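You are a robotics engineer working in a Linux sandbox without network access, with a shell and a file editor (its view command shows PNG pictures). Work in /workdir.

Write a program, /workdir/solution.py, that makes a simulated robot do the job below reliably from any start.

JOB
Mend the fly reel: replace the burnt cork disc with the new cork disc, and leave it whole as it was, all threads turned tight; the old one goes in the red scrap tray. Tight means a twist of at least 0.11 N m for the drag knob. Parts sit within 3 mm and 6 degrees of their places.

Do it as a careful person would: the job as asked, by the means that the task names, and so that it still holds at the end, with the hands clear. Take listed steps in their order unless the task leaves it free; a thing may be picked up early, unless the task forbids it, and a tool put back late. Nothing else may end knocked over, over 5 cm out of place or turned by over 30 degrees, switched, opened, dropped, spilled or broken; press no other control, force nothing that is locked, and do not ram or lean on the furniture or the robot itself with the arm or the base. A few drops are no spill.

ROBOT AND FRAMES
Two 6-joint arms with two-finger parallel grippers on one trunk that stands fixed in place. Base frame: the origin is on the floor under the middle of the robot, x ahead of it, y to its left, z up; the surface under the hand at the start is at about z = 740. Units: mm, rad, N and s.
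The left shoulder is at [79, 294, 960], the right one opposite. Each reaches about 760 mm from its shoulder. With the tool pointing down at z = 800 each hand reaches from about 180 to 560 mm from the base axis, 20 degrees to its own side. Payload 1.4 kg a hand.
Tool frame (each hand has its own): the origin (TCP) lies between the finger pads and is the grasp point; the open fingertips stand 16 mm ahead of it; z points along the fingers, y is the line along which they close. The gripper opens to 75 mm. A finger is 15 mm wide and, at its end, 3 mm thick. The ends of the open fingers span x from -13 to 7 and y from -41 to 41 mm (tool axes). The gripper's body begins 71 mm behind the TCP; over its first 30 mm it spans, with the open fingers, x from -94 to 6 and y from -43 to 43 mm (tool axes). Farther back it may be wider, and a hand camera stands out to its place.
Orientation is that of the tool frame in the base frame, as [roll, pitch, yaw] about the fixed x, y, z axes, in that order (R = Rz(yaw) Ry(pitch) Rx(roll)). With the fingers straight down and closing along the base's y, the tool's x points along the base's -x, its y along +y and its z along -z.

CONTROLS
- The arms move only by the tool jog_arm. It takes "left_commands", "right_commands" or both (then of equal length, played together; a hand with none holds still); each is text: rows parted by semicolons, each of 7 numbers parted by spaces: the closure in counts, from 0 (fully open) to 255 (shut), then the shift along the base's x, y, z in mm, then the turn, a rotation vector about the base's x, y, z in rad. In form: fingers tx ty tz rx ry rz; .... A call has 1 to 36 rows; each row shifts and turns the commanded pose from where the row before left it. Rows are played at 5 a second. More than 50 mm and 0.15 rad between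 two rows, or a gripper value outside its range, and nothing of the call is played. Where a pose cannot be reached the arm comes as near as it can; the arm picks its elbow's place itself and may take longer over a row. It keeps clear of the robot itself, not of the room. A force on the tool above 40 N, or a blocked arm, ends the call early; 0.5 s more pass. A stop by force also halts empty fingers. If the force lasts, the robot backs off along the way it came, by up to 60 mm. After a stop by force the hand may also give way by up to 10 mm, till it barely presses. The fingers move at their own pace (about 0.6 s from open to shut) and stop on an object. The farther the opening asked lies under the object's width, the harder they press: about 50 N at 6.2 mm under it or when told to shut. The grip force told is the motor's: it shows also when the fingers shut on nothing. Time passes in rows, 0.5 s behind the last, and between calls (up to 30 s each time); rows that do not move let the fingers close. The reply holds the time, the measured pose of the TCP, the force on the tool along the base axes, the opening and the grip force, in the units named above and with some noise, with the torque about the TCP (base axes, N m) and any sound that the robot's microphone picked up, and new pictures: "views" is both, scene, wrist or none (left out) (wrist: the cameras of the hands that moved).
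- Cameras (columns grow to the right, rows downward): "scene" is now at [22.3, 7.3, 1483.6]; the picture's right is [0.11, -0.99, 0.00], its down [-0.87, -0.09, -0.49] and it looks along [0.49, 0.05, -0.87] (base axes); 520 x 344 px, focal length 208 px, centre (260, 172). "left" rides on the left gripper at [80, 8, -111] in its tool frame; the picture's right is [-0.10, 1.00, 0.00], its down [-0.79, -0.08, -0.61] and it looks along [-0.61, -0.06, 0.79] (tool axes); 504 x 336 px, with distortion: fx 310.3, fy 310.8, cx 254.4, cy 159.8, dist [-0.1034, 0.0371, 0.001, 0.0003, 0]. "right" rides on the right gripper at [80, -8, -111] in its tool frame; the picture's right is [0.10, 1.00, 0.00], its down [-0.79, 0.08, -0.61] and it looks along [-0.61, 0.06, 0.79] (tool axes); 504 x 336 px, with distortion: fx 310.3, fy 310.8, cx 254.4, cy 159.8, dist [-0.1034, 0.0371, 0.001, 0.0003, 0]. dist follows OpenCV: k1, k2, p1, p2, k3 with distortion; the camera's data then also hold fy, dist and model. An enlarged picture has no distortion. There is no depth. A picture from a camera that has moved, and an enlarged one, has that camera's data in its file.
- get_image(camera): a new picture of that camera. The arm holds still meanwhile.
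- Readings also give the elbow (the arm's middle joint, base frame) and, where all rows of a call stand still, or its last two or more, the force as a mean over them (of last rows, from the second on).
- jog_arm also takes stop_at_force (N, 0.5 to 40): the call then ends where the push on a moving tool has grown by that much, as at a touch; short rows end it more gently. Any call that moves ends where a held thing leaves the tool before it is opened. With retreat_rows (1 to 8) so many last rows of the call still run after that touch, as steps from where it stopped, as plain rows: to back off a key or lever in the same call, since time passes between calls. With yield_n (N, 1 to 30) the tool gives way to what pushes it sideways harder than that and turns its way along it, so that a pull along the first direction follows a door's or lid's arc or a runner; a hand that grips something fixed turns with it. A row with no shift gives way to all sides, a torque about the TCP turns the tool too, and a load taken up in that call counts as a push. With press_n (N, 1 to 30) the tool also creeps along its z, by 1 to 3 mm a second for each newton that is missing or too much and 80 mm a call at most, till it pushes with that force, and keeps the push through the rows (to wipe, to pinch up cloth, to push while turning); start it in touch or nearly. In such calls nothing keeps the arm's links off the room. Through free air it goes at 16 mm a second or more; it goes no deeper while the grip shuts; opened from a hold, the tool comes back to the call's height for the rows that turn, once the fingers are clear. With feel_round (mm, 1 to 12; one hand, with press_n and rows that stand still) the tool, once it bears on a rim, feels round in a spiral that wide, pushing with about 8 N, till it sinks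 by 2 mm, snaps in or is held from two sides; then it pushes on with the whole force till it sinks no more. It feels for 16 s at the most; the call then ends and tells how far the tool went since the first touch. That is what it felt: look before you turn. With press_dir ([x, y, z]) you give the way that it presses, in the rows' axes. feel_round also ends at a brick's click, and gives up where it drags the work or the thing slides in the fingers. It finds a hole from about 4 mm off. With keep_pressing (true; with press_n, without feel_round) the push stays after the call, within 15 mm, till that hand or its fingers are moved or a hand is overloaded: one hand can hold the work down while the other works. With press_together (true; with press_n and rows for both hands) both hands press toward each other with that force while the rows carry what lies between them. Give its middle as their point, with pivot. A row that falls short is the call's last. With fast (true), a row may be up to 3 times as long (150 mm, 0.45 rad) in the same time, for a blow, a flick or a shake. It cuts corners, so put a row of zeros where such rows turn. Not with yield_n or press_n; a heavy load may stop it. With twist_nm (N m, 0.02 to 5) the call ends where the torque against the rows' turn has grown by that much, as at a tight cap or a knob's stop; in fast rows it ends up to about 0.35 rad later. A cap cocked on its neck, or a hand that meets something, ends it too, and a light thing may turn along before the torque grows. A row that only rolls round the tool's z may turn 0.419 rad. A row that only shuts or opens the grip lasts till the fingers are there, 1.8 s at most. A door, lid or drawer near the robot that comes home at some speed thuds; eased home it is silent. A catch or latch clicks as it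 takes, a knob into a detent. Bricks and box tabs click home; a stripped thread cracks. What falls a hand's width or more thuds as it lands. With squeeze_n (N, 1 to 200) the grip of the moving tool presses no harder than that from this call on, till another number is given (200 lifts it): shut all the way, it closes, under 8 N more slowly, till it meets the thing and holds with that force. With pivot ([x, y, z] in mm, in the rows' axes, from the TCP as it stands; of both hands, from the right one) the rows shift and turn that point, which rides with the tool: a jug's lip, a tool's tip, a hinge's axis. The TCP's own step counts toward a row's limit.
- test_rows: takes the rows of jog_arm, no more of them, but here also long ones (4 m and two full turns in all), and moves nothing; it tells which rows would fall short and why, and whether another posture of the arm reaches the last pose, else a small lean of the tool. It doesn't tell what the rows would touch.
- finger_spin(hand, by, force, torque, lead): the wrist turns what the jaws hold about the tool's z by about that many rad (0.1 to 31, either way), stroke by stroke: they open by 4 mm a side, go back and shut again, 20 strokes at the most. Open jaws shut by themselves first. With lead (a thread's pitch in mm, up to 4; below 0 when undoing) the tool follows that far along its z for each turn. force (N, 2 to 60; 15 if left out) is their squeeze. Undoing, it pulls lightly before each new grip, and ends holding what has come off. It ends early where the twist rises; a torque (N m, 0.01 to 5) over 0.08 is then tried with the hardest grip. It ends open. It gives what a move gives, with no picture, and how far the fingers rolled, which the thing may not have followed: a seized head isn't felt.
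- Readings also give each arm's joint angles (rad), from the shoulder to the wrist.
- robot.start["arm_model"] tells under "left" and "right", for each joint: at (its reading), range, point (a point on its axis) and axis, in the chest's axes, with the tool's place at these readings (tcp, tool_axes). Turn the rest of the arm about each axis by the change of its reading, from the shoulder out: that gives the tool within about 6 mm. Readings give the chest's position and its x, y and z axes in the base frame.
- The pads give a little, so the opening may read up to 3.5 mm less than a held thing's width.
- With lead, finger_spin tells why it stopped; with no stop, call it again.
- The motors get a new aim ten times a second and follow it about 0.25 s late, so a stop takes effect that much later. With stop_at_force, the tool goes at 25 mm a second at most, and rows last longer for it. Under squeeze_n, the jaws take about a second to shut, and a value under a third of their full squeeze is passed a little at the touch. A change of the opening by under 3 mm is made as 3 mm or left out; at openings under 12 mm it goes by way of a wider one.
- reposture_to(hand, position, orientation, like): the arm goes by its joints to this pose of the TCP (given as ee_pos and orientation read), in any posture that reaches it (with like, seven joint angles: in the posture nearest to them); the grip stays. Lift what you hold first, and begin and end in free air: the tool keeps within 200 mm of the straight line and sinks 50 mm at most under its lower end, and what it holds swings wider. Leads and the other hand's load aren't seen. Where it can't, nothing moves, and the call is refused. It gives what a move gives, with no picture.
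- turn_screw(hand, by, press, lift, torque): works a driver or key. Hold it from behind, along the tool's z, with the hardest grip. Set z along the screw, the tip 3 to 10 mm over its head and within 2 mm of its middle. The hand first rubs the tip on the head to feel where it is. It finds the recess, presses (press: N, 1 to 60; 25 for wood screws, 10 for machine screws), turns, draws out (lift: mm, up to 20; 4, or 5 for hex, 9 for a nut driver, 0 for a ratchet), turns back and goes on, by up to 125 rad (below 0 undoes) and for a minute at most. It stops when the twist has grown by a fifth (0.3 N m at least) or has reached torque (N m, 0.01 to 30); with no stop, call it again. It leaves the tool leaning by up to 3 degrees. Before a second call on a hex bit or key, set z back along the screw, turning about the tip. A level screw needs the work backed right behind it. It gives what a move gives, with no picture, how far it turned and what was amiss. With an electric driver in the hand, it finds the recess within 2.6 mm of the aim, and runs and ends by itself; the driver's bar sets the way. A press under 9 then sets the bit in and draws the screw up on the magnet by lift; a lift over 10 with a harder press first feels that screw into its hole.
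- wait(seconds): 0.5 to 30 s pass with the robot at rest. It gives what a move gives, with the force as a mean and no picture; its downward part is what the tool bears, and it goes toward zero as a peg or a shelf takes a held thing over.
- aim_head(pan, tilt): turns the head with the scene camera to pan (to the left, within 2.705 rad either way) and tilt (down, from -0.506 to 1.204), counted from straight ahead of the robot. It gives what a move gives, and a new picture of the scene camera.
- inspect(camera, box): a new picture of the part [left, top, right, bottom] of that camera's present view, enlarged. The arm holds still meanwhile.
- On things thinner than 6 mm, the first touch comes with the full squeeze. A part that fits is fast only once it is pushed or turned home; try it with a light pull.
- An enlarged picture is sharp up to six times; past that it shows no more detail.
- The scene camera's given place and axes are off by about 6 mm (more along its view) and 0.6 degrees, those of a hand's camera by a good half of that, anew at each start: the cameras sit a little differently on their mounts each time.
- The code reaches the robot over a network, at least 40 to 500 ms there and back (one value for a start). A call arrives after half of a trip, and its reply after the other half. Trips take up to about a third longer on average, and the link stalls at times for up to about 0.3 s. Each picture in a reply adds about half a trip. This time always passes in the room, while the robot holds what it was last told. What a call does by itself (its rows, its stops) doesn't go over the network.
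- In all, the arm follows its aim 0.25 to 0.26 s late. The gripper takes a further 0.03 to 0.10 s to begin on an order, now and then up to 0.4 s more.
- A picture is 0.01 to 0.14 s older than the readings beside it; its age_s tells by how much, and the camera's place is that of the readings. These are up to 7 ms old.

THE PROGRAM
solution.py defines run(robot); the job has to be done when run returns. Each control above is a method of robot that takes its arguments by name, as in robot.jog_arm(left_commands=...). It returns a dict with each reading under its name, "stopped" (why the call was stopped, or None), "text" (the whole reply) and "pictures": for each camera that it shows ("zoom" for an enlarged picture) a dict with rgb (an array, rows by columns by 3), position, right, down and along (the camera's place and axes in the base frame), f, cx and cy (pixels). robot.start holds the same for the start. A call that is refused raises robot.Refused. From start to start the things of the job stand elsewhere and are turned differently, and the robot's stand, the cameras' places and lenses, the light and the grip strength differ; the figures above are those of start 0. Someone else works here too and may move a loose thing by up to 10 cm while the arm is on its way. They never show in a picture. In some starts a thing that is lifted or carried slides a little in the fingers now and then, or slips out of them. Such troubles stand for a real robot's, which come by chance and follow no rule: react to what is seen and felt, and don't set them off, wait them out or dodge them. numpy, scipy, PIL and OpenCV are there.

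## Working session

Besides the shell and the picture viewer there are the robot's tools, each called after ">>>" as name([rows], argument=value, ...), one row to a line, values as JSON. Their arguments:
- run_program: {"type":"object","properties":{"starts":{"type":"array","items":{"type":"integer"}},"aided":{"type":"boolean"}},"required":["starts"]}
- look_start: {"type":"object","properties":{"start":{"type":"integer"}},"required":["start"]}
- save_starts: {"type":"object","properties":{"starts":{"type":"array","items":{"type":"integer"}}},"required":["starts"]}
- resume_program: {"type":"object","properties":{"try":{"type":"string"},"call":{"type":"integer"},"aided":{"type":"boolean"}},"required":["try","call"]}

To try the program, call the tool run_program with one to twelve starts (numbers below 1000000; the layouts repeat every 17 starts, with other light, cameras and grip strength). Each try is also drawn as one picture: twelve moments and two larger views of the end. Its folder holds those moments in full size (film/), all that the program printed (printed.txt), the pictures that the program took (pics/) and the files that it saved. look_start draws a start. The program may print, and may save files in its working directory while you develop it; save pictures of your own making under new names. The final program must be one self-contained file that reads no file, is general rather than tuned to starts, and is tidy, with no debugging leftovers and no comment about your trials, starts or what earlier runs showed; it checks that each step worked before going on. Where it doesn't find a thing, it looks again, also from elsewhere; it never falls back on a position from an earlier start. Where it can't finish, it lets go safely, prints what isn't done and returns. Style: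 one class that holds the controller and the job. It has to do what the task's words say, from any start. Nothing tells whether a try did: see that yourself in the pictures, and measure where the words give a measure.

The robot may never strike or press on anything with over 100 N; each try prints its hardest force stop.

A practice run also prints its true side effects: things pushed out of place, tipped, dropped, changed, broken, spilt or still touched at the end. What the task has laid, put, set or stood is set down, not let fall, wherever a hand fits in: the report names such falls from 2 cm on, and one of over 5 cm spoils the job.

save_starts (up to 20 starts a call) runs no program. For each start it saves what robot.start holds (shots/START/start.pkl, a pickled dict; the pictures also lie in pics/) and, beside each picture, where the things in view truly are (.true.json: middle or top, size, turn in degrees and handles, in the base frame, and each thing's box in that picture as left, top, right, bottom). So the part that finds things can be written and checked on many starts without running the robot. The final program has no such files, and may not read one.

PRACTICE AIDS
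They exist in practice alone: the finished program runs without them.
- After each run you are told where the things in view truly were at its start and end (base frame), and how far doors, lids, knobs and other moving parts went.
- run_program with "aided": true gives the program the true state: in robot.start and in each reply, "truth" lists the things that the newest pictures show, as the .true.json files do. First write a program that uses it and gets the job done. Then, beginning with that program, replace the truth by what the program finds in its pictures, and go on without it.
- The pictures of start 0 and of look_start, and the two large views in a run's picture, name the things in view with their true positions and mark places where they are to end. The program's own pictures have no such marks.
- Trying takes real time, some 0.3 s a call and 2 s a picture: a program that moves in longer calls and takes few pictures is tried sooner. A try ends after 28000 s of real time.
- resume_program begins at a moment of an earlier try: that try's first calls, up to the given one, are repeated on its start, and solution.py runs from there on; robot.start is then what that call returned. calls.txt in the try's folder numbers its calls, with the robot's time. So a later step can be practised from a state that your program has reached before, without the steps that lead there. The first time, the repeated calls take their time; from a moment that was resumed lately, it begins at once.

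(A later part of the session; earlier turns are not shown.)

```bash
cd /workdir && wc -l dev/job.py && cat dev/build.sh && sed -n 1,330p dev/job.py
```

```text
1372 dev/job.py
#!/bin/bash
# build.sh [experiment]  -> dev solution;  build.sh final -> clean solution
cd /workdir/dev
if [ "$1" = final ]; then grep -v '#DEV' job.py > ../solution.py; else cat job.py devtail.py $1 > ../solution.py; fi
python3 -m py_compile ../solution.py && rm -rf ../__pycache__
"""Mends the fly reel: takes it apart, swaps the cork disc and puts it together again.

Lengths are in mm. A pose is a 4 x 4 matrix in the base frame; that of a thing lies at the middle of its underside.
A shape lists the edges that a thing shows, as rings (x, y, radius, z), lines and flanks (radius, low, high), and the
upright cylinders (x, y, radius, low, high) that hide edges.
"""
import cv2
import numpy as np
from numpy.linalg import inv, norm
from scipy.spatial.transform import Rotation


def turn(vector):
    """The rotation matrix of a rotation vector."""
    return cv2.Rodrigues(np.asarray(vector, float))[0]


def turn_of(matrix):
    """The rotation vector of a rotation matrix."""
    return Rotation.from_matrix(matrix).as_rotvec()


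def pose(rotation=np.eye(3), place=(0, 0, 0)):
    result = np.eye(4)
    result[:3, :3], result[:3, 3] = rotation, place
    return result


def upright(place, yaw=0.0):
    return pose(turn([0, 0, yaw]), place)


def shifted(frame, by):
    return pose(frame[:3, :3], frame[:3, 3] + by)


def carry(frame, points):
    """Takes points from a pose's own axes into those that the pose is given in."""
    return points @ frame[:3, :3].T + frame[:3, 3]


def squared(columns):
    """The rotation matrix nearest to these columns."""
    u, _, v = np.linalg.svd(columns)
    return u @ v


def yaw_of(frame):
    return np.arctan2(frame[1, 0] - frame[0, 1], frame[0, 0] + frame[1, 1])


def wrap(angle):
    return (angle + np.pi) % (2 * np.pi) - np.pi


def arc(radius, z, degrees):
    return [(radius * np.cos(angle), radius * np.sin(angle), z) for angle in np.radians(degrees)]


UP = np.array([0.0, 0.0, 1.0])
TABLE = 740.0
TRIES = 8
TROUBLES = (RuntimeError, ValueError, cv2.error)

# The robot: the joints' stiffness (N m per rad), the outline of a finger and the corners of the hand (tool axes),
# the deck that the arms stand on, how far from a shoulder and how high a hand works, and the wrist's longest stroke.
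STIFFNESS = np.array([80.0, 80, 80, 10, 10, 10])
FINGER = np.array([[-6.4, 0, 14.7], [4.7, 0, 15.9], [6.2, 2.6, 16.0], [6.4, 7.5, -11.8], [6.7, 15.85, -32.4]])
FINGER_BACK = np.array([[7.0, 36, -65], [-60, 0, -62], [-15, 0, 0]])
HULL = np.array([(x, side * y, z) for side in (-1, 1)
                 for x, y, z in ((7, 41, -5), (-13, 41, -5), (6, 45, -71), (-94, 45, -71), (100, 20, -132))])
DECK_FRONT, DECK_TOP = 150.0, 885.0
REACH, HIGHEST = 515.0, 118.0
STROKE = 3.4

# Looking: the share of an outline that has to meet edges, the heights and head angles tried, and a map of the table.
SURE, LIKELY = 0.55, 0.4
LEVELS = np.arange(-4.0, 22, 5)
HEAD_POSES = ((0.0, 1.1), (0.35, 0.95), (-0.35, 0.95))
CELL = 2.5
GRID = np.stack(np.meshgrid(np.arange(120, 680, CELL), np.arange(-595, 595, CELL), TABLE, indexing='ij'), -1)[:, :, 0]

# The things: the spindle's height, the length of its thread (1 mm a turn), the knob's least twist (N m) and the shapes.
SPINDLE = 58.0
THREAD = 6.0
TIGHT = 0.11
TRAY_FLOOR = 4.0
HANDLE = np.array([35.1, 0, 44.3])
FRAME = dict(
    rings=[(0, 0, 52, 3), (0, 0, 2, SPINDLE)], flanks=[(3.9, 13, 46), (3, 49, 56)],
    lines=[arc(radius, 34, degrees) for radius in (48, 52) for degrees in (range(50, 131, 10), range(260, 281, 10))]
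    + [arc(48, 3, [degrees]) + arc(48, 34, [degrees]) for degrees in (50, 130, 260, 280)],
    solids=[(0, 0, 4, 0, 47), (0, 0, 3, 0, 57)])
CORK = dict(rings=[(0, 0, 20.9, 7.6), (0, 0, 21, 0.4), (0, 0, 5.95, 8)], solids=[(0, 0, 21, 0.3, 7.7)])
PLATE = dict(rings=[(0, 0, 19.7, 2.8), (0, 0, 10.1, 11.4), (0, 0, 5, 11.4)],
             solids=[(0, 0, 19.5, 0, 2.8), (0, 0, 10, 0, 11.4)])
SPOOL = dict(
    rings=[(0, 0, 46, 27), (0, 0, 17, 38.3), (-35.6, 0, 4.6, 30.2), (35.1, 0, 5, 44.3)]
    + [(x, y, 5.5, z) for x, y, z in arc(35, 27, range(18, 360, 36))],
    under=[(0, 0, 46, 0)],
    solids=[(0, 0, 46, 24, 27), (0, 0, 46, 0, 2.6), (0, 0, 42, 0, 27), (0, 0, 17, 27, 38.3), (35.1, 0, 5, 27, 44.3),
            (-35.6, 0, 4.6, 27, 30.2)])
KNOB = dict(rings=[(0, 0, 9.14, 18), (0, 0, 12.9, 18)], solids=[(0, 0, 13, 6, 18), (0, 0, 10, 0, 6)])

# seat: height of the underside on the reel; grip: height of the TCP over the underside; width: at the grip.
PARTS = {
    'burnt cork': dict(shape=CORK, seat=12.0, grip=17.2, width=42, squeeze=16),
    'new cork': dict(shape=CORK, seat=12.0, grip=17.2, width=42, squeeze=16),
    'plate': dict(shape=PLATE, seat=20.0, grip=20.0, width=20, squeeze=30),
    'spool': dict(shape=SPOOL, seat=8.4, grip=44.5, width=34, squeeze=40),
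    'knob': dict(shape=KNOB, seat=47.7, grip=20.5, width=27.5, squeeze=30),
}
RADIUS = {'burnt cork': 21, 'new cork': 21, 'plate': 20, 'spool': 46, 'knob': 14, 'reel': 56, 'tray': 66}

# What can stand in the way of the fingers, as upright posts (x, y, top, radius).
POSTS = {name: [(x, y, high, radius) for x, y, radius, _, high in part['shape']['solids']]
         for name, part in PARTS.items()}
POSTS['reel'] = ([(0, 0, 12, 14), (0, 0, SPINDLE, 4)] + [(x, 60, 30, 3) for x in range(-35, 36, 10)]
                 + [(*top, 3) for top in arc(50, 34, [*range(50, 131, 10), 260, 270, 280])])
POSTS['tray'] = [(x, y, 22, 1) for x in range(-55, 56, 10) for y in range(-45, 46, 10) if abs(x) == 55 or abs(y) == 45]


class ReelMender:
    """The controller and the job. One hand works at a time; a trouble is raised, and its step is taken up again."""

    def __init__(self, robot):
        self.robot = robot
        self.now = robot.start
        self.hands = ('left', 'right')
        chest = pose(squared(np.array(self.now['chest axes']).T), self.now['chest position'])
        self.arm, self.given_mount = {}, {}
        for hand in self.hands:
            model = robot.start['arm_model'][hand]
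            real = [i for i, axis in enumerate(model['axis']) if any(axis)]
            axes = np.array(model['axis'])[real] @ chest[:3, :3].T
            self.arm[hand] = dict(
                real=real, at=np.array(model['at'])[real], range=np.array(model['range'])[real],
                points=carry(chest, np.array(model['point'])[real]), axes=axes / norm(axes, axis=1)[:, None],
                tool=chest @ pose(squared(np.array(model['tool_axes']).T), model['tcp']))
            self.given_mount[hand] = inv(self.read_pose(hand)) @ self.given_camera(self.now['pictures'][hand])
        self.mount = dict(self.given_mount)
        self.offsets = {hand: np.zeros(6) for hand in self.hands}
        self.shift = {hand: np.zeros(3) for hand in self.hands}
        self.closure = {hand: 0 for hand in self.hands}
        self.head = self.given_camera(self.now['pictures']['scene'])
        self.hand = None
        self.lean = 0.0  # how far the fingers lean outward for the work in hand
        self.held, self.hold = None, None  # the part in the fingers, and its pose in the tool's frame
        self.missing = None  # a part that has slipped away
        self.snags = []  # posts where the fingers did not get through
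        self.stack = ['burnt cork', 'plate', 'spool', 'knob']  # the parts on the spindle, from the bottom
        self.rise = 0.0  # how far the topmost of them stands over its seat
        self.places = {}  # the last known poses of the things
        self.frame_yaw = None
        self.home = None  # the reel's pose before the knob is turned
        self.room = None  # the free room round each place of the grid

    def call(self, name, **arguments):
        try:
            reply = getattr(self.robot, name)(**arguments)
        except self.robot.Refused as refusal:
            raise RuntimeError(f'{name} was refused: {refusal}') from None
        if 'left_ee_pos' in reply:
            self.now = reply
        return reply

    # ---- kinematics

    def chain(self, angles):
        """The tool's pose and the joints' axes and points at these joint angles."""
        arm = self.arm[self.hand]
        frame, axes, points = np.eye(4), [], []
        for axis, point, angle in zip(arm['axes'], arm['points'], angles - arm['at']):
            axes.append(frame[:3, :3] @ axis)
            points.append(carry(frame, point))
            rotation = turn(axis * angle)
            frame = frame @ pose(rotation, point - rotation @ point)
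        return frame @ arm['tool'], np.array(axes), np.array(points)

    def solve(self, tool, angles):
        """The joint angles near these that give a tool pose, or None."""
        for _ in range(40):
            frame, axes, points = self.chain(angles)
            miss = np.r_[tool[:3, 3] - frame[:3, 3], 200 * turn_of(tool[:3, :3] @ frame[:3, :3].T)]
            if norm(miss) < 0.01:
                return angles
            jacobian = np.c_[np.cross(axes, frame[:3, 3] - points), 200 * axes]
            step = np.linalg.solve(jacobian @ jacobian.T + 4 * np.eye(6), jacobian @ miss)
            angles = angles + step * min(1, 0.4 / abs(step).max())
        return None

    def read_pose(self, hand):
        return pose(Rotation.from_euler('xyz', self.now[hand + '_orientation']).as_matrix(), self.now[hand + '_ee_pos'])

    def read_angles(self, tool=None):
        """The motor angles, refined by the reading of the tool's pose, which has more digits."""
        rough = np.array(self.now[self.hand + '_joint angles'])[self.arm[self.hand]['real']]
        fine = self.solve(self.read_pose(self.hand) if tool is None else tool, rough)
        return rough if fine is None else fine

    def true_chain(self, angles):
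        """As chain, for motor angles, with the arm's calibrated errors."""
        tool, axes, points = self.chain(angles + self.offsets[self.hand])
        return shifted(tool, self.shift[self.hand]), axes, points + self.shift[self.hand]

    def true_solve(self, tool, angles):
        found = self.solve(shifted(tool, -self.shift[self.hand]), angles + self.offsets[self.hand])
        return None if found is None else found - self.offsets[self.hand]

    def tool(self):
        """The true pose of the tool in use."""
        return self.true_chain(self.read_angles())[0]

    def gap(self):
        return self.now[self.hand + '_finger_gap']

    def spans(self, name):
        """Tells if the fingers stand as far apart as they do on this part."""
        return abs(self.gap() + 1 - PARTS[name]['width']) < 4

    def push(self):
        return self.now[self.hand + '_ft_force'][2]

    def shoulder(self, hand):
        return self.arm[hand]['points'][0][:2]

    def bearing(self, place):
        """The direction in which a place lies from the shoulder."""
        x, y = place[:2] - self.shoulder(self.hand)
        return np.arctan2(y, x)

    def away(self, hand, place):
        return norm(place[..., :2] - self.shoulder(hand), axis=-1)

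    def reaches(self, place, roll, lean, heights, margin):
        """Tells if the arm gets over a place at these heights, with the hand turned so far from the bearing."""
        tools = [self.downward(np.r_[place[:2], TABLE + z], self.bearing(place) + roll, lean) for z in heights]
        return all(self.posture(tool, margin) is not None for tool in tools)

    def lean_for(self, *places):
        """How far the fingers have to lean outward to work at all of these places with the elbow well bent."""
        far = max(places, key=lambda place: self.away(self.hand, place))
        for lean in np.arange(0, 0.4, 0.02):
            if self.away(self.hand, far) < 400 or self.reaches(far, 0, lean, [HIGHEST], 0.75):
                return lean
        return 0.4

    def posture(self, tool, margin=0.3):
        """Motor angles for a true pose that keep a margin to the joints' ends and to the robot's deck, or None."""
        arm = self.arm[self.hand]
        out = self.bearing(tool[:3, 3])
        swing = wrap(out - self.bearing(arm['tool'][:3, 3])) * arm['axes'][0][2]
        roll = wrap(self.heading(tool) - out) * np.sign(arm['axes'][5][2])
        angles = self.true_solve(tool, np.array([arm['at'][0] + swing, 0.6, 1.4, 1.0, 1.57, roll]))
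        if angles is None:
            return None
        x, _, z = carry(self.chain(angles)[0], HULL).T
        low, high = arm['range'].T
        clear = np.all((x > DECK_FRONT + 30 * margin) | (z > DECK_TOP))
        bent = angles[2] > margin and np.all(abs(2 * angles - low - high) < high - low - margin / 5)
        return angles if clear and bent else None

    @staticmethod
    def downward(place, heading, lean=0.0):
        """A tool pose with the fingers down, the camera looking along the heading and the fingers leaning that way."""
        return pose(turn(UP * heading) @ turn([0, -lean, 0]) @ np.diag([-1.0, 1, -1]), place)

    @staticmethod
    def heading(tool):
        return np.arctan2(-tool[0, 1], tool[1, 1])

    # ---- moving

    def play(self, rows, **options):
        """Plays rows with the hand in use; a stop or the loss of the held part is a trouble."""
        lines = [f'{self.closure[self.hand]} ' + ' '.join(f'{v:.5f}' for v in row) for row in rows]
        for first in range(0, len(lines), 36):
            text = ';'.join(lines[first:first + 36])
            stopped = self.call('jog_arm', **{self.hand + '_commands': text}, **options)['stopped']
            if self.held and (not self.spans(self.held) or 'left the tool' in str(stopped)):
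                frame = self.tool() @ self.hold
                self.missing, self.held = self.held, None
                self.places[self.missing] = upright(np.r_[frame[:2, 3], TABLE], yaw_of(frame))
                raise RuntimeError(f'the {self.missing} has slipped out of the fingers')
            if stopped:
                raise RuntimeError(stopped)

    @staticmethod
    def steps(poses):
        """The rows that lead through these poses."""
        rows = []
        for before, after in zip(poses[:-1], poses[1:]):
            row = np.r_[after[:3, 3] - before[:3, 3], turn_of(after[:3, :3] @ before[:3, :3].T)]
            parts = int(np.ceil(max(norm(row[:3]) / 45, norm(row[3:]) / 0.145, 1e-6)))
            rows += [row / parts] * parts
        return rows

    def move(self, tool, step=30.0):
        """Takes the tool smoothly and straight to a true pose, and lets the arm swing out."""
        first, last = self.read_angles(), self.posture(tool)
        if last is None:
            raise RuntimeError(f'the {self.hand} hand does not reach {tool[:3, 3].round()}')
        here = self.tool()
        way, swing = tool[:3, 3] - here[:3, 3], turn_of(tool[:3, :3] @ here[:3, :3].T)
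        count = 2 + int(1.4 * max(norm(way) / step, norm(swing) / 0.12, abs(last - first)[5] / 0.13))
        poses = [self.chain(first)[0]]
        for share in np.sin(np.arange(1, count + 1) / count * np.pi / 2) ** 2:
            angles = first + (last - first) * share
            straight = self.true_solve(pose(self.true_chain(angles)[0][:3, :3], here[:3, 3] + way * share), angles)
            poses.append(self.chain(angles if straight is None else straight)[0])
        self.play(self.steps(poses + poses[-1:] * (2 if last[2] > 1.1 else 5)))

    def settle(self, tool, within=0.9):
        """Goes to a pose in free air and trims away what friction leaves over."""
        self.travel(tool)
        for share in (0.9, 0.7, 0.6, 0.6):
            here = self.tool()
            miss = tool[:3, 3] - here[:3, 3]
            if miss[2] < -2 and self.push() > 8:
                self.relax()
                raise RuntimeError('something is in the way of the fingers')
            if norm(miss * [1, 1, 0.6]) < within and norm(turn_of(tool[:3, :3] @ here[:3, :3].T)) < 0.012 * within:
                break
            self.move(shifted(tool, (share - 1) * miss), 10)

    def cruise(self):
        """The height of the TCP at which the fingers and their load are clear of all things."""
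        return SPINDLE + 12 + (self.hold[2, 3] if self.held else 24)

    def lift(self, height, step=15.0):
```

```bash
cd /workdir && sed -n 330,760p dev/job.py
```

```text
    def lift(self, height, step=15.0):
        """Takes the tool straight up until it is at least this high over the table; it leans out if it has to."""
        start = self.tool()
        place, across = np.r_[start[:2, 3], TABLE + height], turn(UP * self.bearing(start[:3, 3]))[:, 1]
        goals = [pose(turn(-across * lean) @ start[:3, :3], place) for lean in (0, 0.1, 0.2, 0.3)]
        for _ in range(4):
            if self.tool()[2, 3] > TABLE + height - 4:
                break
            self.move(next((goal for goal in goals if self.posture(goal) is not None), goals[0]), step)

    def travel(self, tool):
        """Goes to a pose by way of a height that is clear of all things."""
        if norm((tool - self.tool())[:2, 3]) > 12:
            self.lift(self.cruise())
            if tool[2, 3] < TABLE + self.cruise() - 4:
                self.move(shifted(tool, UP * (TABLE + self.cruise() - tool[2, 3])), 20 if self.held else 30)
        self.move(tool, 30 if tool[2, 3] > TABLE + 88 and not self.held else 15)

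    def loaded(self, angles, push):
        """The pose to command so that the tool, blocked at these motor angles, pushes down with this force."""
        tool, axes, points = self.chain(angles)
        torques = np.cross(axes, tool[:3, 3] - points)[:, 2] * push / 1000
        return self.chain(angles - torques / STIFFNESS)[0]

    def relax(self):
        """Takes back the push of a blocked tool."""
        angles, push = self.read_angles(), self.push()
        self.play(self.steps([self.loaded(angles, push * share) for share in (1, 0.5, 0, 0)]))

    def twist(self, angle, push, shift, pace):
        """Turns the tool about the vertical and shifts it while it pushes down; gives the torque that it then meets."""
        angles, tool = self.read_angles(), self.tool()
        poses = [self.loaded(angles, push * share) for share in (0, 0.5, 1, 1)]
        count = int(np.ceil(abs(angle) / pace))
        for share in np.arange(1, count + 1) / count:
            angles = self.true_solve(pose(turn(UP * angle * share) @ tool[:3, :3], tool[:3, 3] + shift * share), angles)
            if angles is None:
                raise RuntimeError(f'the {self.hand} hand does not reach the end of its turn')
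            poses.append(self.loaded(angles, push))
        self.play(self.steps(poses + poses[-1:] * 3))
        torque = self.now[self.hand + '_torque'][2]
        self.show('turned')  #DEV
        self.play(self.steps([self.loaded(angles, push * share) for share in (1, 0.5, 0)]))
        return torque

    def fingers(self, gap, **options):
        self.closure[self.hand] = int(np.clip(round(255 * (1 - gap / 75.2)), 0, 255))
        self.play([np.zeros(6)] * 2, **options)

    def park(self):
        """Takes the hand out of the way of the other one and of the head's camera."""
        self.lift(self.cruise())
        x, y = self.shoulder(self.hand)
        self.move(self.downward([x + 190, y + 200 * np.sign(y), TABLE + 260], 0.8 * np.sign(y)), 40)

    def use(self, hand):
        """Changes to a hand; the other one gets out of its way."""
        if self.hand not in (None, hand):
            self.park()
        self.hand = hand

    # ---- pictures

    @staticmethod
    def given_camera(picture):
        return pose(squared(np.c_[picture['right'], picture['down'], picture['along']]), picture['position'])

    @staticmethod
    def project(view, points):
        local = carry(inv(view['camera']), np.atleast_2d(points))
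        return view['centre'] + view['f'] * local[..., :2] / local[..., 2:]

    def view(self, picture, on_hand):
        """A picture with its slopes, its calibrated camera and the mask of what the fingers leave free."""
        smooth = cv2.GaussianBlur(np.sqrt(picture['rgb'].astype(np.float32) * 255), (0, 0), 0.8)
        view = dict(rgb=picture['rgb'], f=picture['f'], centre=np.array([picture['cx'], picture['cy']]),
                    camera=self.given_camera(picture), free=np.ones(smooth.shape[:2], np.uint8),
                    slopes=(cv2.Sobel(smooth, -1, 1, 0) / 8, cv2.Sobel(smooth, -1, 0, 1) / 8))
        if on_hand:
            view['angles'] = self.read_angles(view['camera'] @ inv(self.given_mount[self.hand]))
            view['tool'] = self.true_chain(view['angles'])[0]
            view['camera'] = view['tool'] @ self.mount[self.hand]
            for side in (-1, 1):
                corners = (np.r_[FINGER, FINGER_BACK] + [0, self.gap() / 2, 0]) * [1, side, 1]
                view = self.masked(view, carry(view['tool'], corners))
        return view

    def masked(self, view, corners):
        mask = np.zeros_like(view['free'])
        cv2.fillPoly(mask, [self.project(view, corners).round().astype(np.int32)], 1)
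        return dict(view, free=view['free'] & (1 - cv2.dilate(mask, np.ones((7, 7), np.uint8))))

    def without(self, view, name, frame):
        """The view without what a part at this pose covers."""
        for x, y, radius, low, high in PARTS[name]['shape']['solids']:
            rims = np.vstack([arc(radius + 1, z, range(0, 360, 15)) for z in (low, high)])
            points = carry(frame, rims + [x, y, 0])
            if carry(inv(view['camera']), points)[:, 2].min() > 20:
                hull = cv2.convexHull(self.project(view, points).astype(np.float32), returnPoints=False)
                view = self.masked(view, points[hull.ravel()])
        return view

    def past_held(self, view):
        return self.without(view, self.held, view['tool'] @ self.hold) if self.held else view

    def others(self, name):
        """The other parts that lie at known places."""
        return [other for other in PARTS if other not in (name, self.held) and other in (*self.stack, *self.places)]

    def past_others(self, view, name):
        """The view without the other parts, which could be mistaken for this one."""
        for other in self.others(name):
            view = self.without(view, other, self.lying(other))
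        return view

    def enlarge(self, place, radius, scene=False):
        """An enlarged picture that shows a ball of this radius round a place."""
        camera = 'scene' if scene else self.hand
        whole = self.robot.start['pictures'][camera]
        local = carry(inv(self.head if scene else self.tool() @ self.mount[camera]), place)
        size = np.array(whole['rgb'].shape[1::-1], float)
        half = size / 2 * np.clip(2 * whole['f'] * max(radius, 42) / local[2] / size[1], 1 / 6, 1)
        slope = local[:2] / local[2]
        slope = slope * (1 + whole.get('dist', [0])[0] * min(slope @ slope, 1))
        middle = np.clip([whole['cx'], whole['cy']] + whole['f'] * slope, half, size - half)
        box = [int(v) for v in np.r_[middle - half, middle + half].round()]
        return self.view(self.call('inspect', camera=camera, box=box)['pictures']['zoom'], not scene)

    # ---- fitting shapes

    @staticmethod
    def hidden(points, eye, solids):
        """Tells which points lie behind a solid, as seen from the eye."""
        result, sight = np.zeros(len(points), bool), eye - points
        for x, y, radius, low, high in solids:
            offset = points[:, :2] - [x, y]
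            a, b = (sight[:, :2] ** 2).sum(1) + 1e-9, (offset * sight[:, :2]).sum(1)
            square = b * b - a * ((offset ** 2).sum(1) - (radius - 0.25) ** 2)
            root = np.sqrt(np.maximum(square, 0))
            levels = (np.array([[low + 0.25], [high - 0.25]]) - points[:, 2]) / sight[:, 2]
            enter = np.maximum(np.maximum((-b - root) / a, levels.min(0)), 0)
            result |= (square > 0) & (np.minimum((root - b) / a, levels.max(0)) > enter)
        return result

    def outline(self, view, shape, frame):
        """Points on the visible edges of a shape, with their pixels and the edges' normals in the picture."""
        eye = carry(inv(frame), view['camera'][:3, 3])
        density = view['f'] / norm(eye) / 5
        points, tangents = [], []
        for x, y, radius, z in shape.get('rings', ()):
            count = int(np.clip(2 * np.pi * radius * density, 10, 200))
            angle = np.arange(count) * 2 * np.pi / count
            points.append([x, y, z] + radius * np.c_[np.cos(angle), np.sin(angle), 0 * angle])
            tangents.append(np.c_[-np.sin(angle), np.cos(angle), 0 * angle])
        lines = [np.array(line, float) for line in shape.get('lines', ())]
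        for radius, low, high in shape.get('flanks', ()):
            for side in (-1, 1):
                angle = np.arctan2(eye[1], eye[0]) + side * np.arccos(min(1, radius / norm(eye[:2])))
                lines.append(np.array([[radius * np.cos(angle), radius * np.sin(angle), z] for z in (low, high)]))
        for line in lines:
            for a, b in zip(line[:-1], line[1:]):
                count = int(max(2, norm(b - a) * density))
                points.append(a + np.outer((np.arange(count) + 0.5) / count, b - a))
                tangents.append(np.tile((b - a) / norm(b - a), (count, 1)))
        points, tangents = np.vstack(points), np.vstack(tangents)
        seen = ~self.hidden(points, eye, shape.get('solids', ()))
        world = carry(frame, points[seen])
        pixels = self.project(view, world)
        along = self.project(view, carry(frame, points[seen] + 0.1 * tangents[seen])) - pixels
        return world, pixels, along[:, ::-1] * [-1, 1] / norm(along, axis=1)[:, None]

    @staticmethod
    def edge_layers(view):
        """How much of an edge there is near each pixel, for twelve directions."""
        if 'layers' not in view:
            gx, gy = view['slopes']
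            layers = []
            for angle in np.arange(12) * np.pi / 12:
                c, s = np.float32(np.cos(angle)), np.float32(np.sin(angle))
                layer = np.clip((norm(gx * c + gy * s, axis=2) - 2 * norm(gy * c - gx * s, axis=2)) / 6, 0, 1)
                layer = cv2.GaussianBlur(cv2.dilate(layer, np.ones((3, 3))), (0, 0), 1.5)
                layers.append(np.pad(layer * view['free'], 1))
            view['layers'] = np.array(layers)
        return view['layers']

    def votes(self, view, shape, frame, shifts):
        """How well a shape meets the edges of a picture at each of these shifts."""
        layers = self.edge_layers(view)
        world, _, normals = self.outline(view, shape, frame)
        every = len(world) // 120 + 1
        bins = np.round(np.arctan2(normals[::every, 1], normals[::every, 0]) * 12 / np.pi).astype(int) % 12
        pixels = self.project(view, world[::every] + shifts[:, None])
        pixels = np.clip(pixels + 1, 0, np.array(layers.shape[:0:-1]) - 1).astype(int)
        return layers[bins, pixels[..., 1], pixels[..., 0]].mean(1)

    def search(self, view, shape, frame, radius, levels=(0,)):
        """The shift of a shape, within a radius, at which most of its edges meet edges of the picture."""
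        step = 2.5 * norm(frame[:3, 3] - view['camera'][:3, 3]) / view['f']
        tiles = int(np.ceil(radius / 35))
        half = radius / tiles
        axis = np.linspace(-half, half, 2 * int(half / step) + 3)
        shifts = np.stack(np.meshgrid(axis, axis, levels), -1).reshape(-1, 3)
        best, result = -1, frame
        for i, j in np.ndindex(tiles, tiles):
            middle = shifted(frame, np.array([2 * i + 1 - tiles, 2 * j + 1 - tiles, 0]) * half)
            votes = self.votes(view, shape, middle, shifts)
            if votes.max() > best:
                best, result = votes.max(), shifted(middle, shifts[votes.argmax()])
        return result, best

    def nearest_edges(self, view, shape, frame, reach):
        """Matches a shape's outline to the edges within reach of it.

        Gives, for the points in view, how far off their edges are, which have one and how a change of the pose moves
        them; and, for all points, which are in view.
        """
        height, width = view['free'].shape
        world, pixels, normals = self.outline(view, shape, frame)
        keep = np.all((pixels > 3) & (pixels < [width - 4, height - 4]), axis=1)
        keep[keep] = view['free'][pixels[keep, 1].astype(int), pixels[keep, 0].astype(int)] > 0
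        if not keep.any():
            return np.zeros(0), np.zeros(0, bool), np.zeros((0, 6)), keep
        world, pixels, normals = world[keep], pixels[keep], normals[keep]
        steps = np.arange(-reach, reach + 0.01, 0.25)
        spots = (pixels[:, None] + steps[:, None] * normals[:, None] - 0.5).astype(np.float32)
        gx, gy = (cv2.remap(slope, spots[..., 0], spots[..., 1], cv2.INTER_CUBIC, borderMode=cv2.BORDER_REPLICATE)
                  for slope in view['slopes'])
        nx, ny = normals.T[:, :, None, None]
        across, along = norm(gx * nx + gy * ny, axis=2), norm(gx * ny - gy * nx, axis=2)
        peak = (across >= np.roll(across, 1, 1)) & (across > np.roll(across, -1, 1))
        peak &= across > np.maximum(2 * along, 2.5)
        peak[:, [0, -1]] = False
        merit = peak * np.minimum(across, 15) * np.exp(-0.5 * (steps / (0.6 * reach)) ** 2)
        local = carry(inv(view['camera']), world)
        pull = np.c_[normals, -(normals * local[:, :2]).sum(1) / local[:, 2]] * view['f'] / local[:, 2:]
        pull = pull @ view['camera'][:3, :3].T
        return steps[merit.argmax(1)], merit.max(1) > 0, np.c_[pull, np.cross(world - frame[:3, 3], pull)], keep

    def refine(self, views, shape, frame, spread, reaches=(6, 5, 4, 3, 2, 2), visible=0.2):
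        """Fits a shape's pose to the edges near it; gives it with the share of the outline that is met."""
        moved, prior = np.zeros(6), np.diag(1 / np.array(spread) ** 2)
        for reach in reaches:
            edges = [self.nearest_edges(view, shape, frame, reach) for view in views]
            miss, found, jacobian, in_view = map(np.concatenate, zip(*edges))
            if in_view.mean() < visible:
                return frame, 0.0
            step = np.zeros(6)
            for _ in range(6):
                weighted = jacobian.T * found / (1 + ((miss - jacobian @ step) * 4 / reach) ** 2)
                step = np.linalg.solve(weighted @ jacobian + prior, weighted @ miss - prior @ moved)
            moved += step
            frame = pose(turn(step[3:]) @ frame[:3, :3], frame[:3, 3] + step[:3])
        return frame, float(np.mean(found & (abs(miss - jacobian @ step) < 1.2)))

    def handle_side(self, view, shape, frame, seat):
        """Of the ten turns at which the spool's holes look alike, the one that has the black handle in its place."""
        patch = HANDLE + [(x, y, seat) for x in (-2.5, 0, 2.5) for y in (-2.5, 0, 2.5)]
        corner = np.array(view['free'].shape[::-1]) - 1
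        turns, shades = [frame @ upright((0, 0, 0), angle) for angle in np.arange(10) * np.pi / 5], []
        for turned in turns:
            u, v = np.clip(self.project(view, carry(turned, patch)), 0, corner).astype(int).T
            red, green, _ = np.median(view['rgb'][v, u], axis=0)
            seen = view['free'][v, u] & ~self.hidden(patch, carry(inv(turned), view['camera'][:3, 3]), shape['solids'])
            shades.append(green + 2 * abs(green - red) if seen.mean() > 0.7 else np.inf)
        return turns[np.argmin(shades)] if 1.5 * min(shades) + 10 < shades[0] < np.inf else frame

    def wall_side(self, view, shape, frame):
        """Of the turns near the present one, that at which the frame's wall and pillar show best."""
        wall = dict(lines=shape['lines'], solids=shape['solids'])
        turns = [frame @ upright((0, 0, 0), angle) for angle in np.radians(range(-40, 41, 2))]
        return max(turns, key=lambda turned: self.votes(view, wall, turned, np.zeros((1, 3)))[0])

    def seat(self, name):
        """The height of a part on the spindle; the topmost one may stand over its place."""
        return PARTS[name]['seat'] + (self.rise if name == self.stack[-1] else 0)

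    def shape(self, name):
        """The shape of a thing; that of the reel holds what is on its spindle."""
        if name != 'reel':
            return PARTS[name]['shape']
        shown = dict(rings=FRAME['rings'][:1], solids=[]) if 'spool' in self.stack else FRAME
        whole = {kind: list(items) for kind, items in shown.items()}
        for part in self.stack:
            shape, seat = PARTS[part]['shape'], self.seat(part)
            whole['solids'] += [(x, y, r, low + seat, high + seat) for x, y, r, low, high in shape['solids']]
            if part == 'spool' or 'spool' not in self.stack:
                whole['rings'] += [(x, y, r, z + seat) for x, y, r, z in shape['rings']]
        return whole

    def shows_spool(self, name):
        return name == 'spool' or name == 'reel' and 'spool' in self.stack

    def turns(self, name):
        """The turns that have to be tried for a thing that may stand any way round."""
        if self.shows_spool(name):
            return np.radians(range(-15, 16, 6))
        return np.radians(range(0, 360, 9) if name == 'reel' else [0])

    def fit(self, view, name, frame, doubt, levels=(-2, 0, 2), tilt=0.002, turned=False, visible=0.2):
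        """Searches for a thing round a pose and refines the best places; gives its pose and the fit's quality."""
        if name == 'tray':
            return self.red_tray(view)
        shape = self.shape(name)
        if turned:
            trials = [self.search(view, shape, frame @ upright((0, 0, 0), angle), doubt) for angle in self.turns(name)]
            frame, doubt = max(trials, key=lambda trial: trial[1])[0], min(doubt, 12)
        spread = (5, 5, 3, tilt, tilt, 0.1)
        fits = [self.refine([view], shape, self.search(view, shape, frame, doubt, [level])[0], spread, visible=visible)
                for level in levels]
        found, quality = max(fits, key=lambda fit: fit[1])
        if self.shows_spool(name):
            found = self.handle_side(view, shape, found, self.seat('spool') if name == 'reel' else 0)
            found, quality = self.refine([view], shape, found, spread, (3, 2, 2), visible)
        elif name == 'reel' and doubt > 20:
            other, merit = self.refine([view], shape, self.wall_side(view, shape, found), spread, (3, 2, 2), visible)
            if merit > quality + 0.02:
                found, quality = other, merit
        return found, quality

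    def fit_leaning(self, views, name, place):
        """The pose of a part that leans on something near a place, and the fit's quality, from several views."""
        shape = self.shape(name)
        shape = dict(shape, rings=[ring for ring in shape['rings'] if ring[:2] == (0, 0)] + shape.get('under', []))
        trials = []
        for tilt in np.radians([1, 15, 30, 45]):
            for way in np.arange(0, 2 * np.pi, 0.35 / np.sin(tilt)):
                frame = pose(turn(turn(UP * way) @ [tilt, 0, 0]), place) @ upright((0, 0, 12 - PARTS[name]['grip']))
                finds = [self.search(views[0], shape, shifted(frame, UP * level), 105) for level in (12, 32, 52)]
                frame = max(finds, key=lambda find: find[1])[0]
                sight = (frame - views[0]['camera'])[:3, 3]
                shifts = np.outer(np.arange(-24, 25, 2), sight / sight[2])
                votes = sum(self.votes(view, shape, frame, shifts) for view in views)
                trials.append((shifted(frame, shifts[votes.argmax()]), votes.max()))
        trials.sort(key=lambda trial: -trial[1])
        fits = [self.refine(views, shape, frame, (5, 5, 5, 0.2, 0.2, 0.2), visible=0.5) for frame, _ in trials[:10]]
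        return max(fits, key=lambda fit: fit[1])

    def plan(self, view, level=0.0):
        """A picture as if seen from straight above, for things at this height; black where it shows nothing."""
        pixels = (self.project(view, GRID + UP * level) - 0.5).astype(np.float32)
        picture = cv2.GaussianBlur(view['rgb'], (0, 0), 0.8) * view['free'][..., None]
        return cv2.remap(picture, pixels[..., 0], pixels[..., 1], cv2.INTER_LINEAR)

    def red_tray(self, view):
        """The pose at which a red patch matches the tray's outline best, and the match's quality."""
        red, green, blue = self.plan(view, 16).astype(np.float32).transpose(2, 0, 1) + 5
        patch = ((red > 1.6 * green) & (blue > 0.75 * green)).astype(np.float32)
        x, y = np.mgrid[-34:35, -34:35] * CELL
        matches = []
        for angle in np.radians(range(0, 180, 6)):
            c, s = np.cos(angle), np.sin(angle)
            out = np.maximum(abs(x * c + y * s) - 55, abs(y * c - x * s) - 45)
            stencil = ((out < 0) - 1.0 * ((out > 2) & (out < 12))) / (out < 0).sum()
            votes = cv2.filter2D(patch, -1, stencil, borderType=cv2.BORDER_CONSTANT)
            matches.append((upright(GRID.reshape(-1, 3)[votes.argmax()], angle), float(votes.max())))
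        return max(matches, key=lambda match: match[1])

    def look(self, name, doubt=5.0, guess=None, **options):
        """Looks for a thing near a guess or its last known place; gives the hand's view with its pose, or None."""
        guess = self.places[name] if guess is None else guess
        middle = guess[:3, 3] + UP * (28 if name in ('reel', 'spool') else 8)
        view = self.past_held(self.enlarge(middle, max(RADIUS[name] + 3 + doubt, 3 * doubt)))
        if name in PARTS and doubt > 20:
            view, options = self.past_others(view, name), dict(options, visible=0.6)
        found, quality = self.fit(view, name, guess, doubt, **options)
        if quality < SURE + 0.1 and len(self.turns(name)) > 1:
            other, merit = self.fit(view, name, guess, doubt, turned=True, **options)
            if merit > quality:
                found, quality = other, merit
        if quality < SURE and name in PARTS and doubt < 20:
            found, quality = self.fit(view, name, guess, doubt, tilt=0.15)
        self.seen(name, view, found, quality)  #DEV
        if quality < SURE:
            return None
        self.places[name] = upright(found[:3, 3], yaw_of(found))
        if name == 'reel' and not self.shows_spool(name):
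            self.frame_yaw = yaw_of(found)
        return dict(view, found=found)

    def watch(self, name, doubt=5.0, **options):
        """As look, for a thing that has to be there."""
        view = self.look(name, doubt, **options)
        if view is None:
            raise RuntimeError(f'the {name} is no longer where it was')
        return view

    # ---- the table as the head sees it

    def survey(self, pan, tilt):
        """The head's picture of the table."""
        self.head = self.given_camera(self.call('aim_head', pan=pan, tilt=tilt)['pictures']['scene'])
        return self.enlarge(np.array([400, 400 * pan, TABLE]), 380, scene=True)

    def map_room(self, view):
        """Maps how much free room there is round each place on the table."""
        plan = self.plan(view)
        tones = np.log(plan + 15.0) @ np.array([[0.58, 0.58, 0.58], [1.6, -1.6, 0], [0, -1.6, 1.6]]).T
        steps = norm(cv2.morphologyEx(tones, cv2.MORPH_GRADIENT, np.ones((3, 3))), axis=2)
        even = ((steps < 0.22) & (plan.max(2) > 0)).astype(np.uint8)
        _, labels, sizes, _ = cv2.connectedComponentsWithStats(cv2.erode(even, np.ones((7, 7))), connectivity=4)
        table = cv2.dilate((labels == 1 + sizes[1:, cv2.CC_STAT_AREA].argmax()).astype(np.uint8), np.ones((7, 7)))
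        table = cv2.morphologyEx(table, cv2.MORPH_CLOSE, np.ones((2, 2)))
        _, labels, sizes, _ = cv2.connectedComponentsWithStats(1 - table)
        table = (labels == 0) | (sizes[labels, cv2.CC_STAT_AREA] < 25)
        self.room = CELL * cv2.distanceTransform(np.pad(table.astype(np.uint8), 1), cv2.DIST_L2, 5)[1:-1, 1:-1]

    def candidates(self, name, view, level):
        """The places at which the head's picture of the table looks most like a thing."""
        if name == 'tray':
            return [self.red_tray(view)[0]]
        shape, turns, trials = self.shape(name), self.turns(name), []
        if name == 'reel' and not self.shows_spool(name):
            shape, turns = dict(rings=shape['rings'], solids=shape['solids']), [0]
        for place in GRID[14::28, 14::28].reshape(-1, 3):
            if min(self.away(hand, place) for hand in self.hands) < 600:
                trials += [self.search(view, shape, upright(place + UP * level, angle), 14 * CELL) for angle in turns]
        taken = [self.places[other] for other in self.others(name) if other not in self.stack]
        best = []
        for frame, _ in sorted(trials, key=lambda trial: -trial[1]):
            if all(norm((frame - other)[:2, 3]) > 30 for other in best + taken):
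                best.append(frame)
        return best[:4]

    def spot(self, name, view, level):
        """Finds a thing anywhere on the table: the likeliest places of the head's picture are enlarged and fitted."""
        best = SURE
        for frame in self.candidates(name, view, level):
            close = self.enlarge(frame[:3, 3] + UP * 15, RADIUS[name] + 40, scene=True)
            found, quality = self.fit(close, name, frame, 12, (0,), turned=True)
            self.seen(f'scene {name}', close, found, quality)  #DEV
            if quality > best:
```

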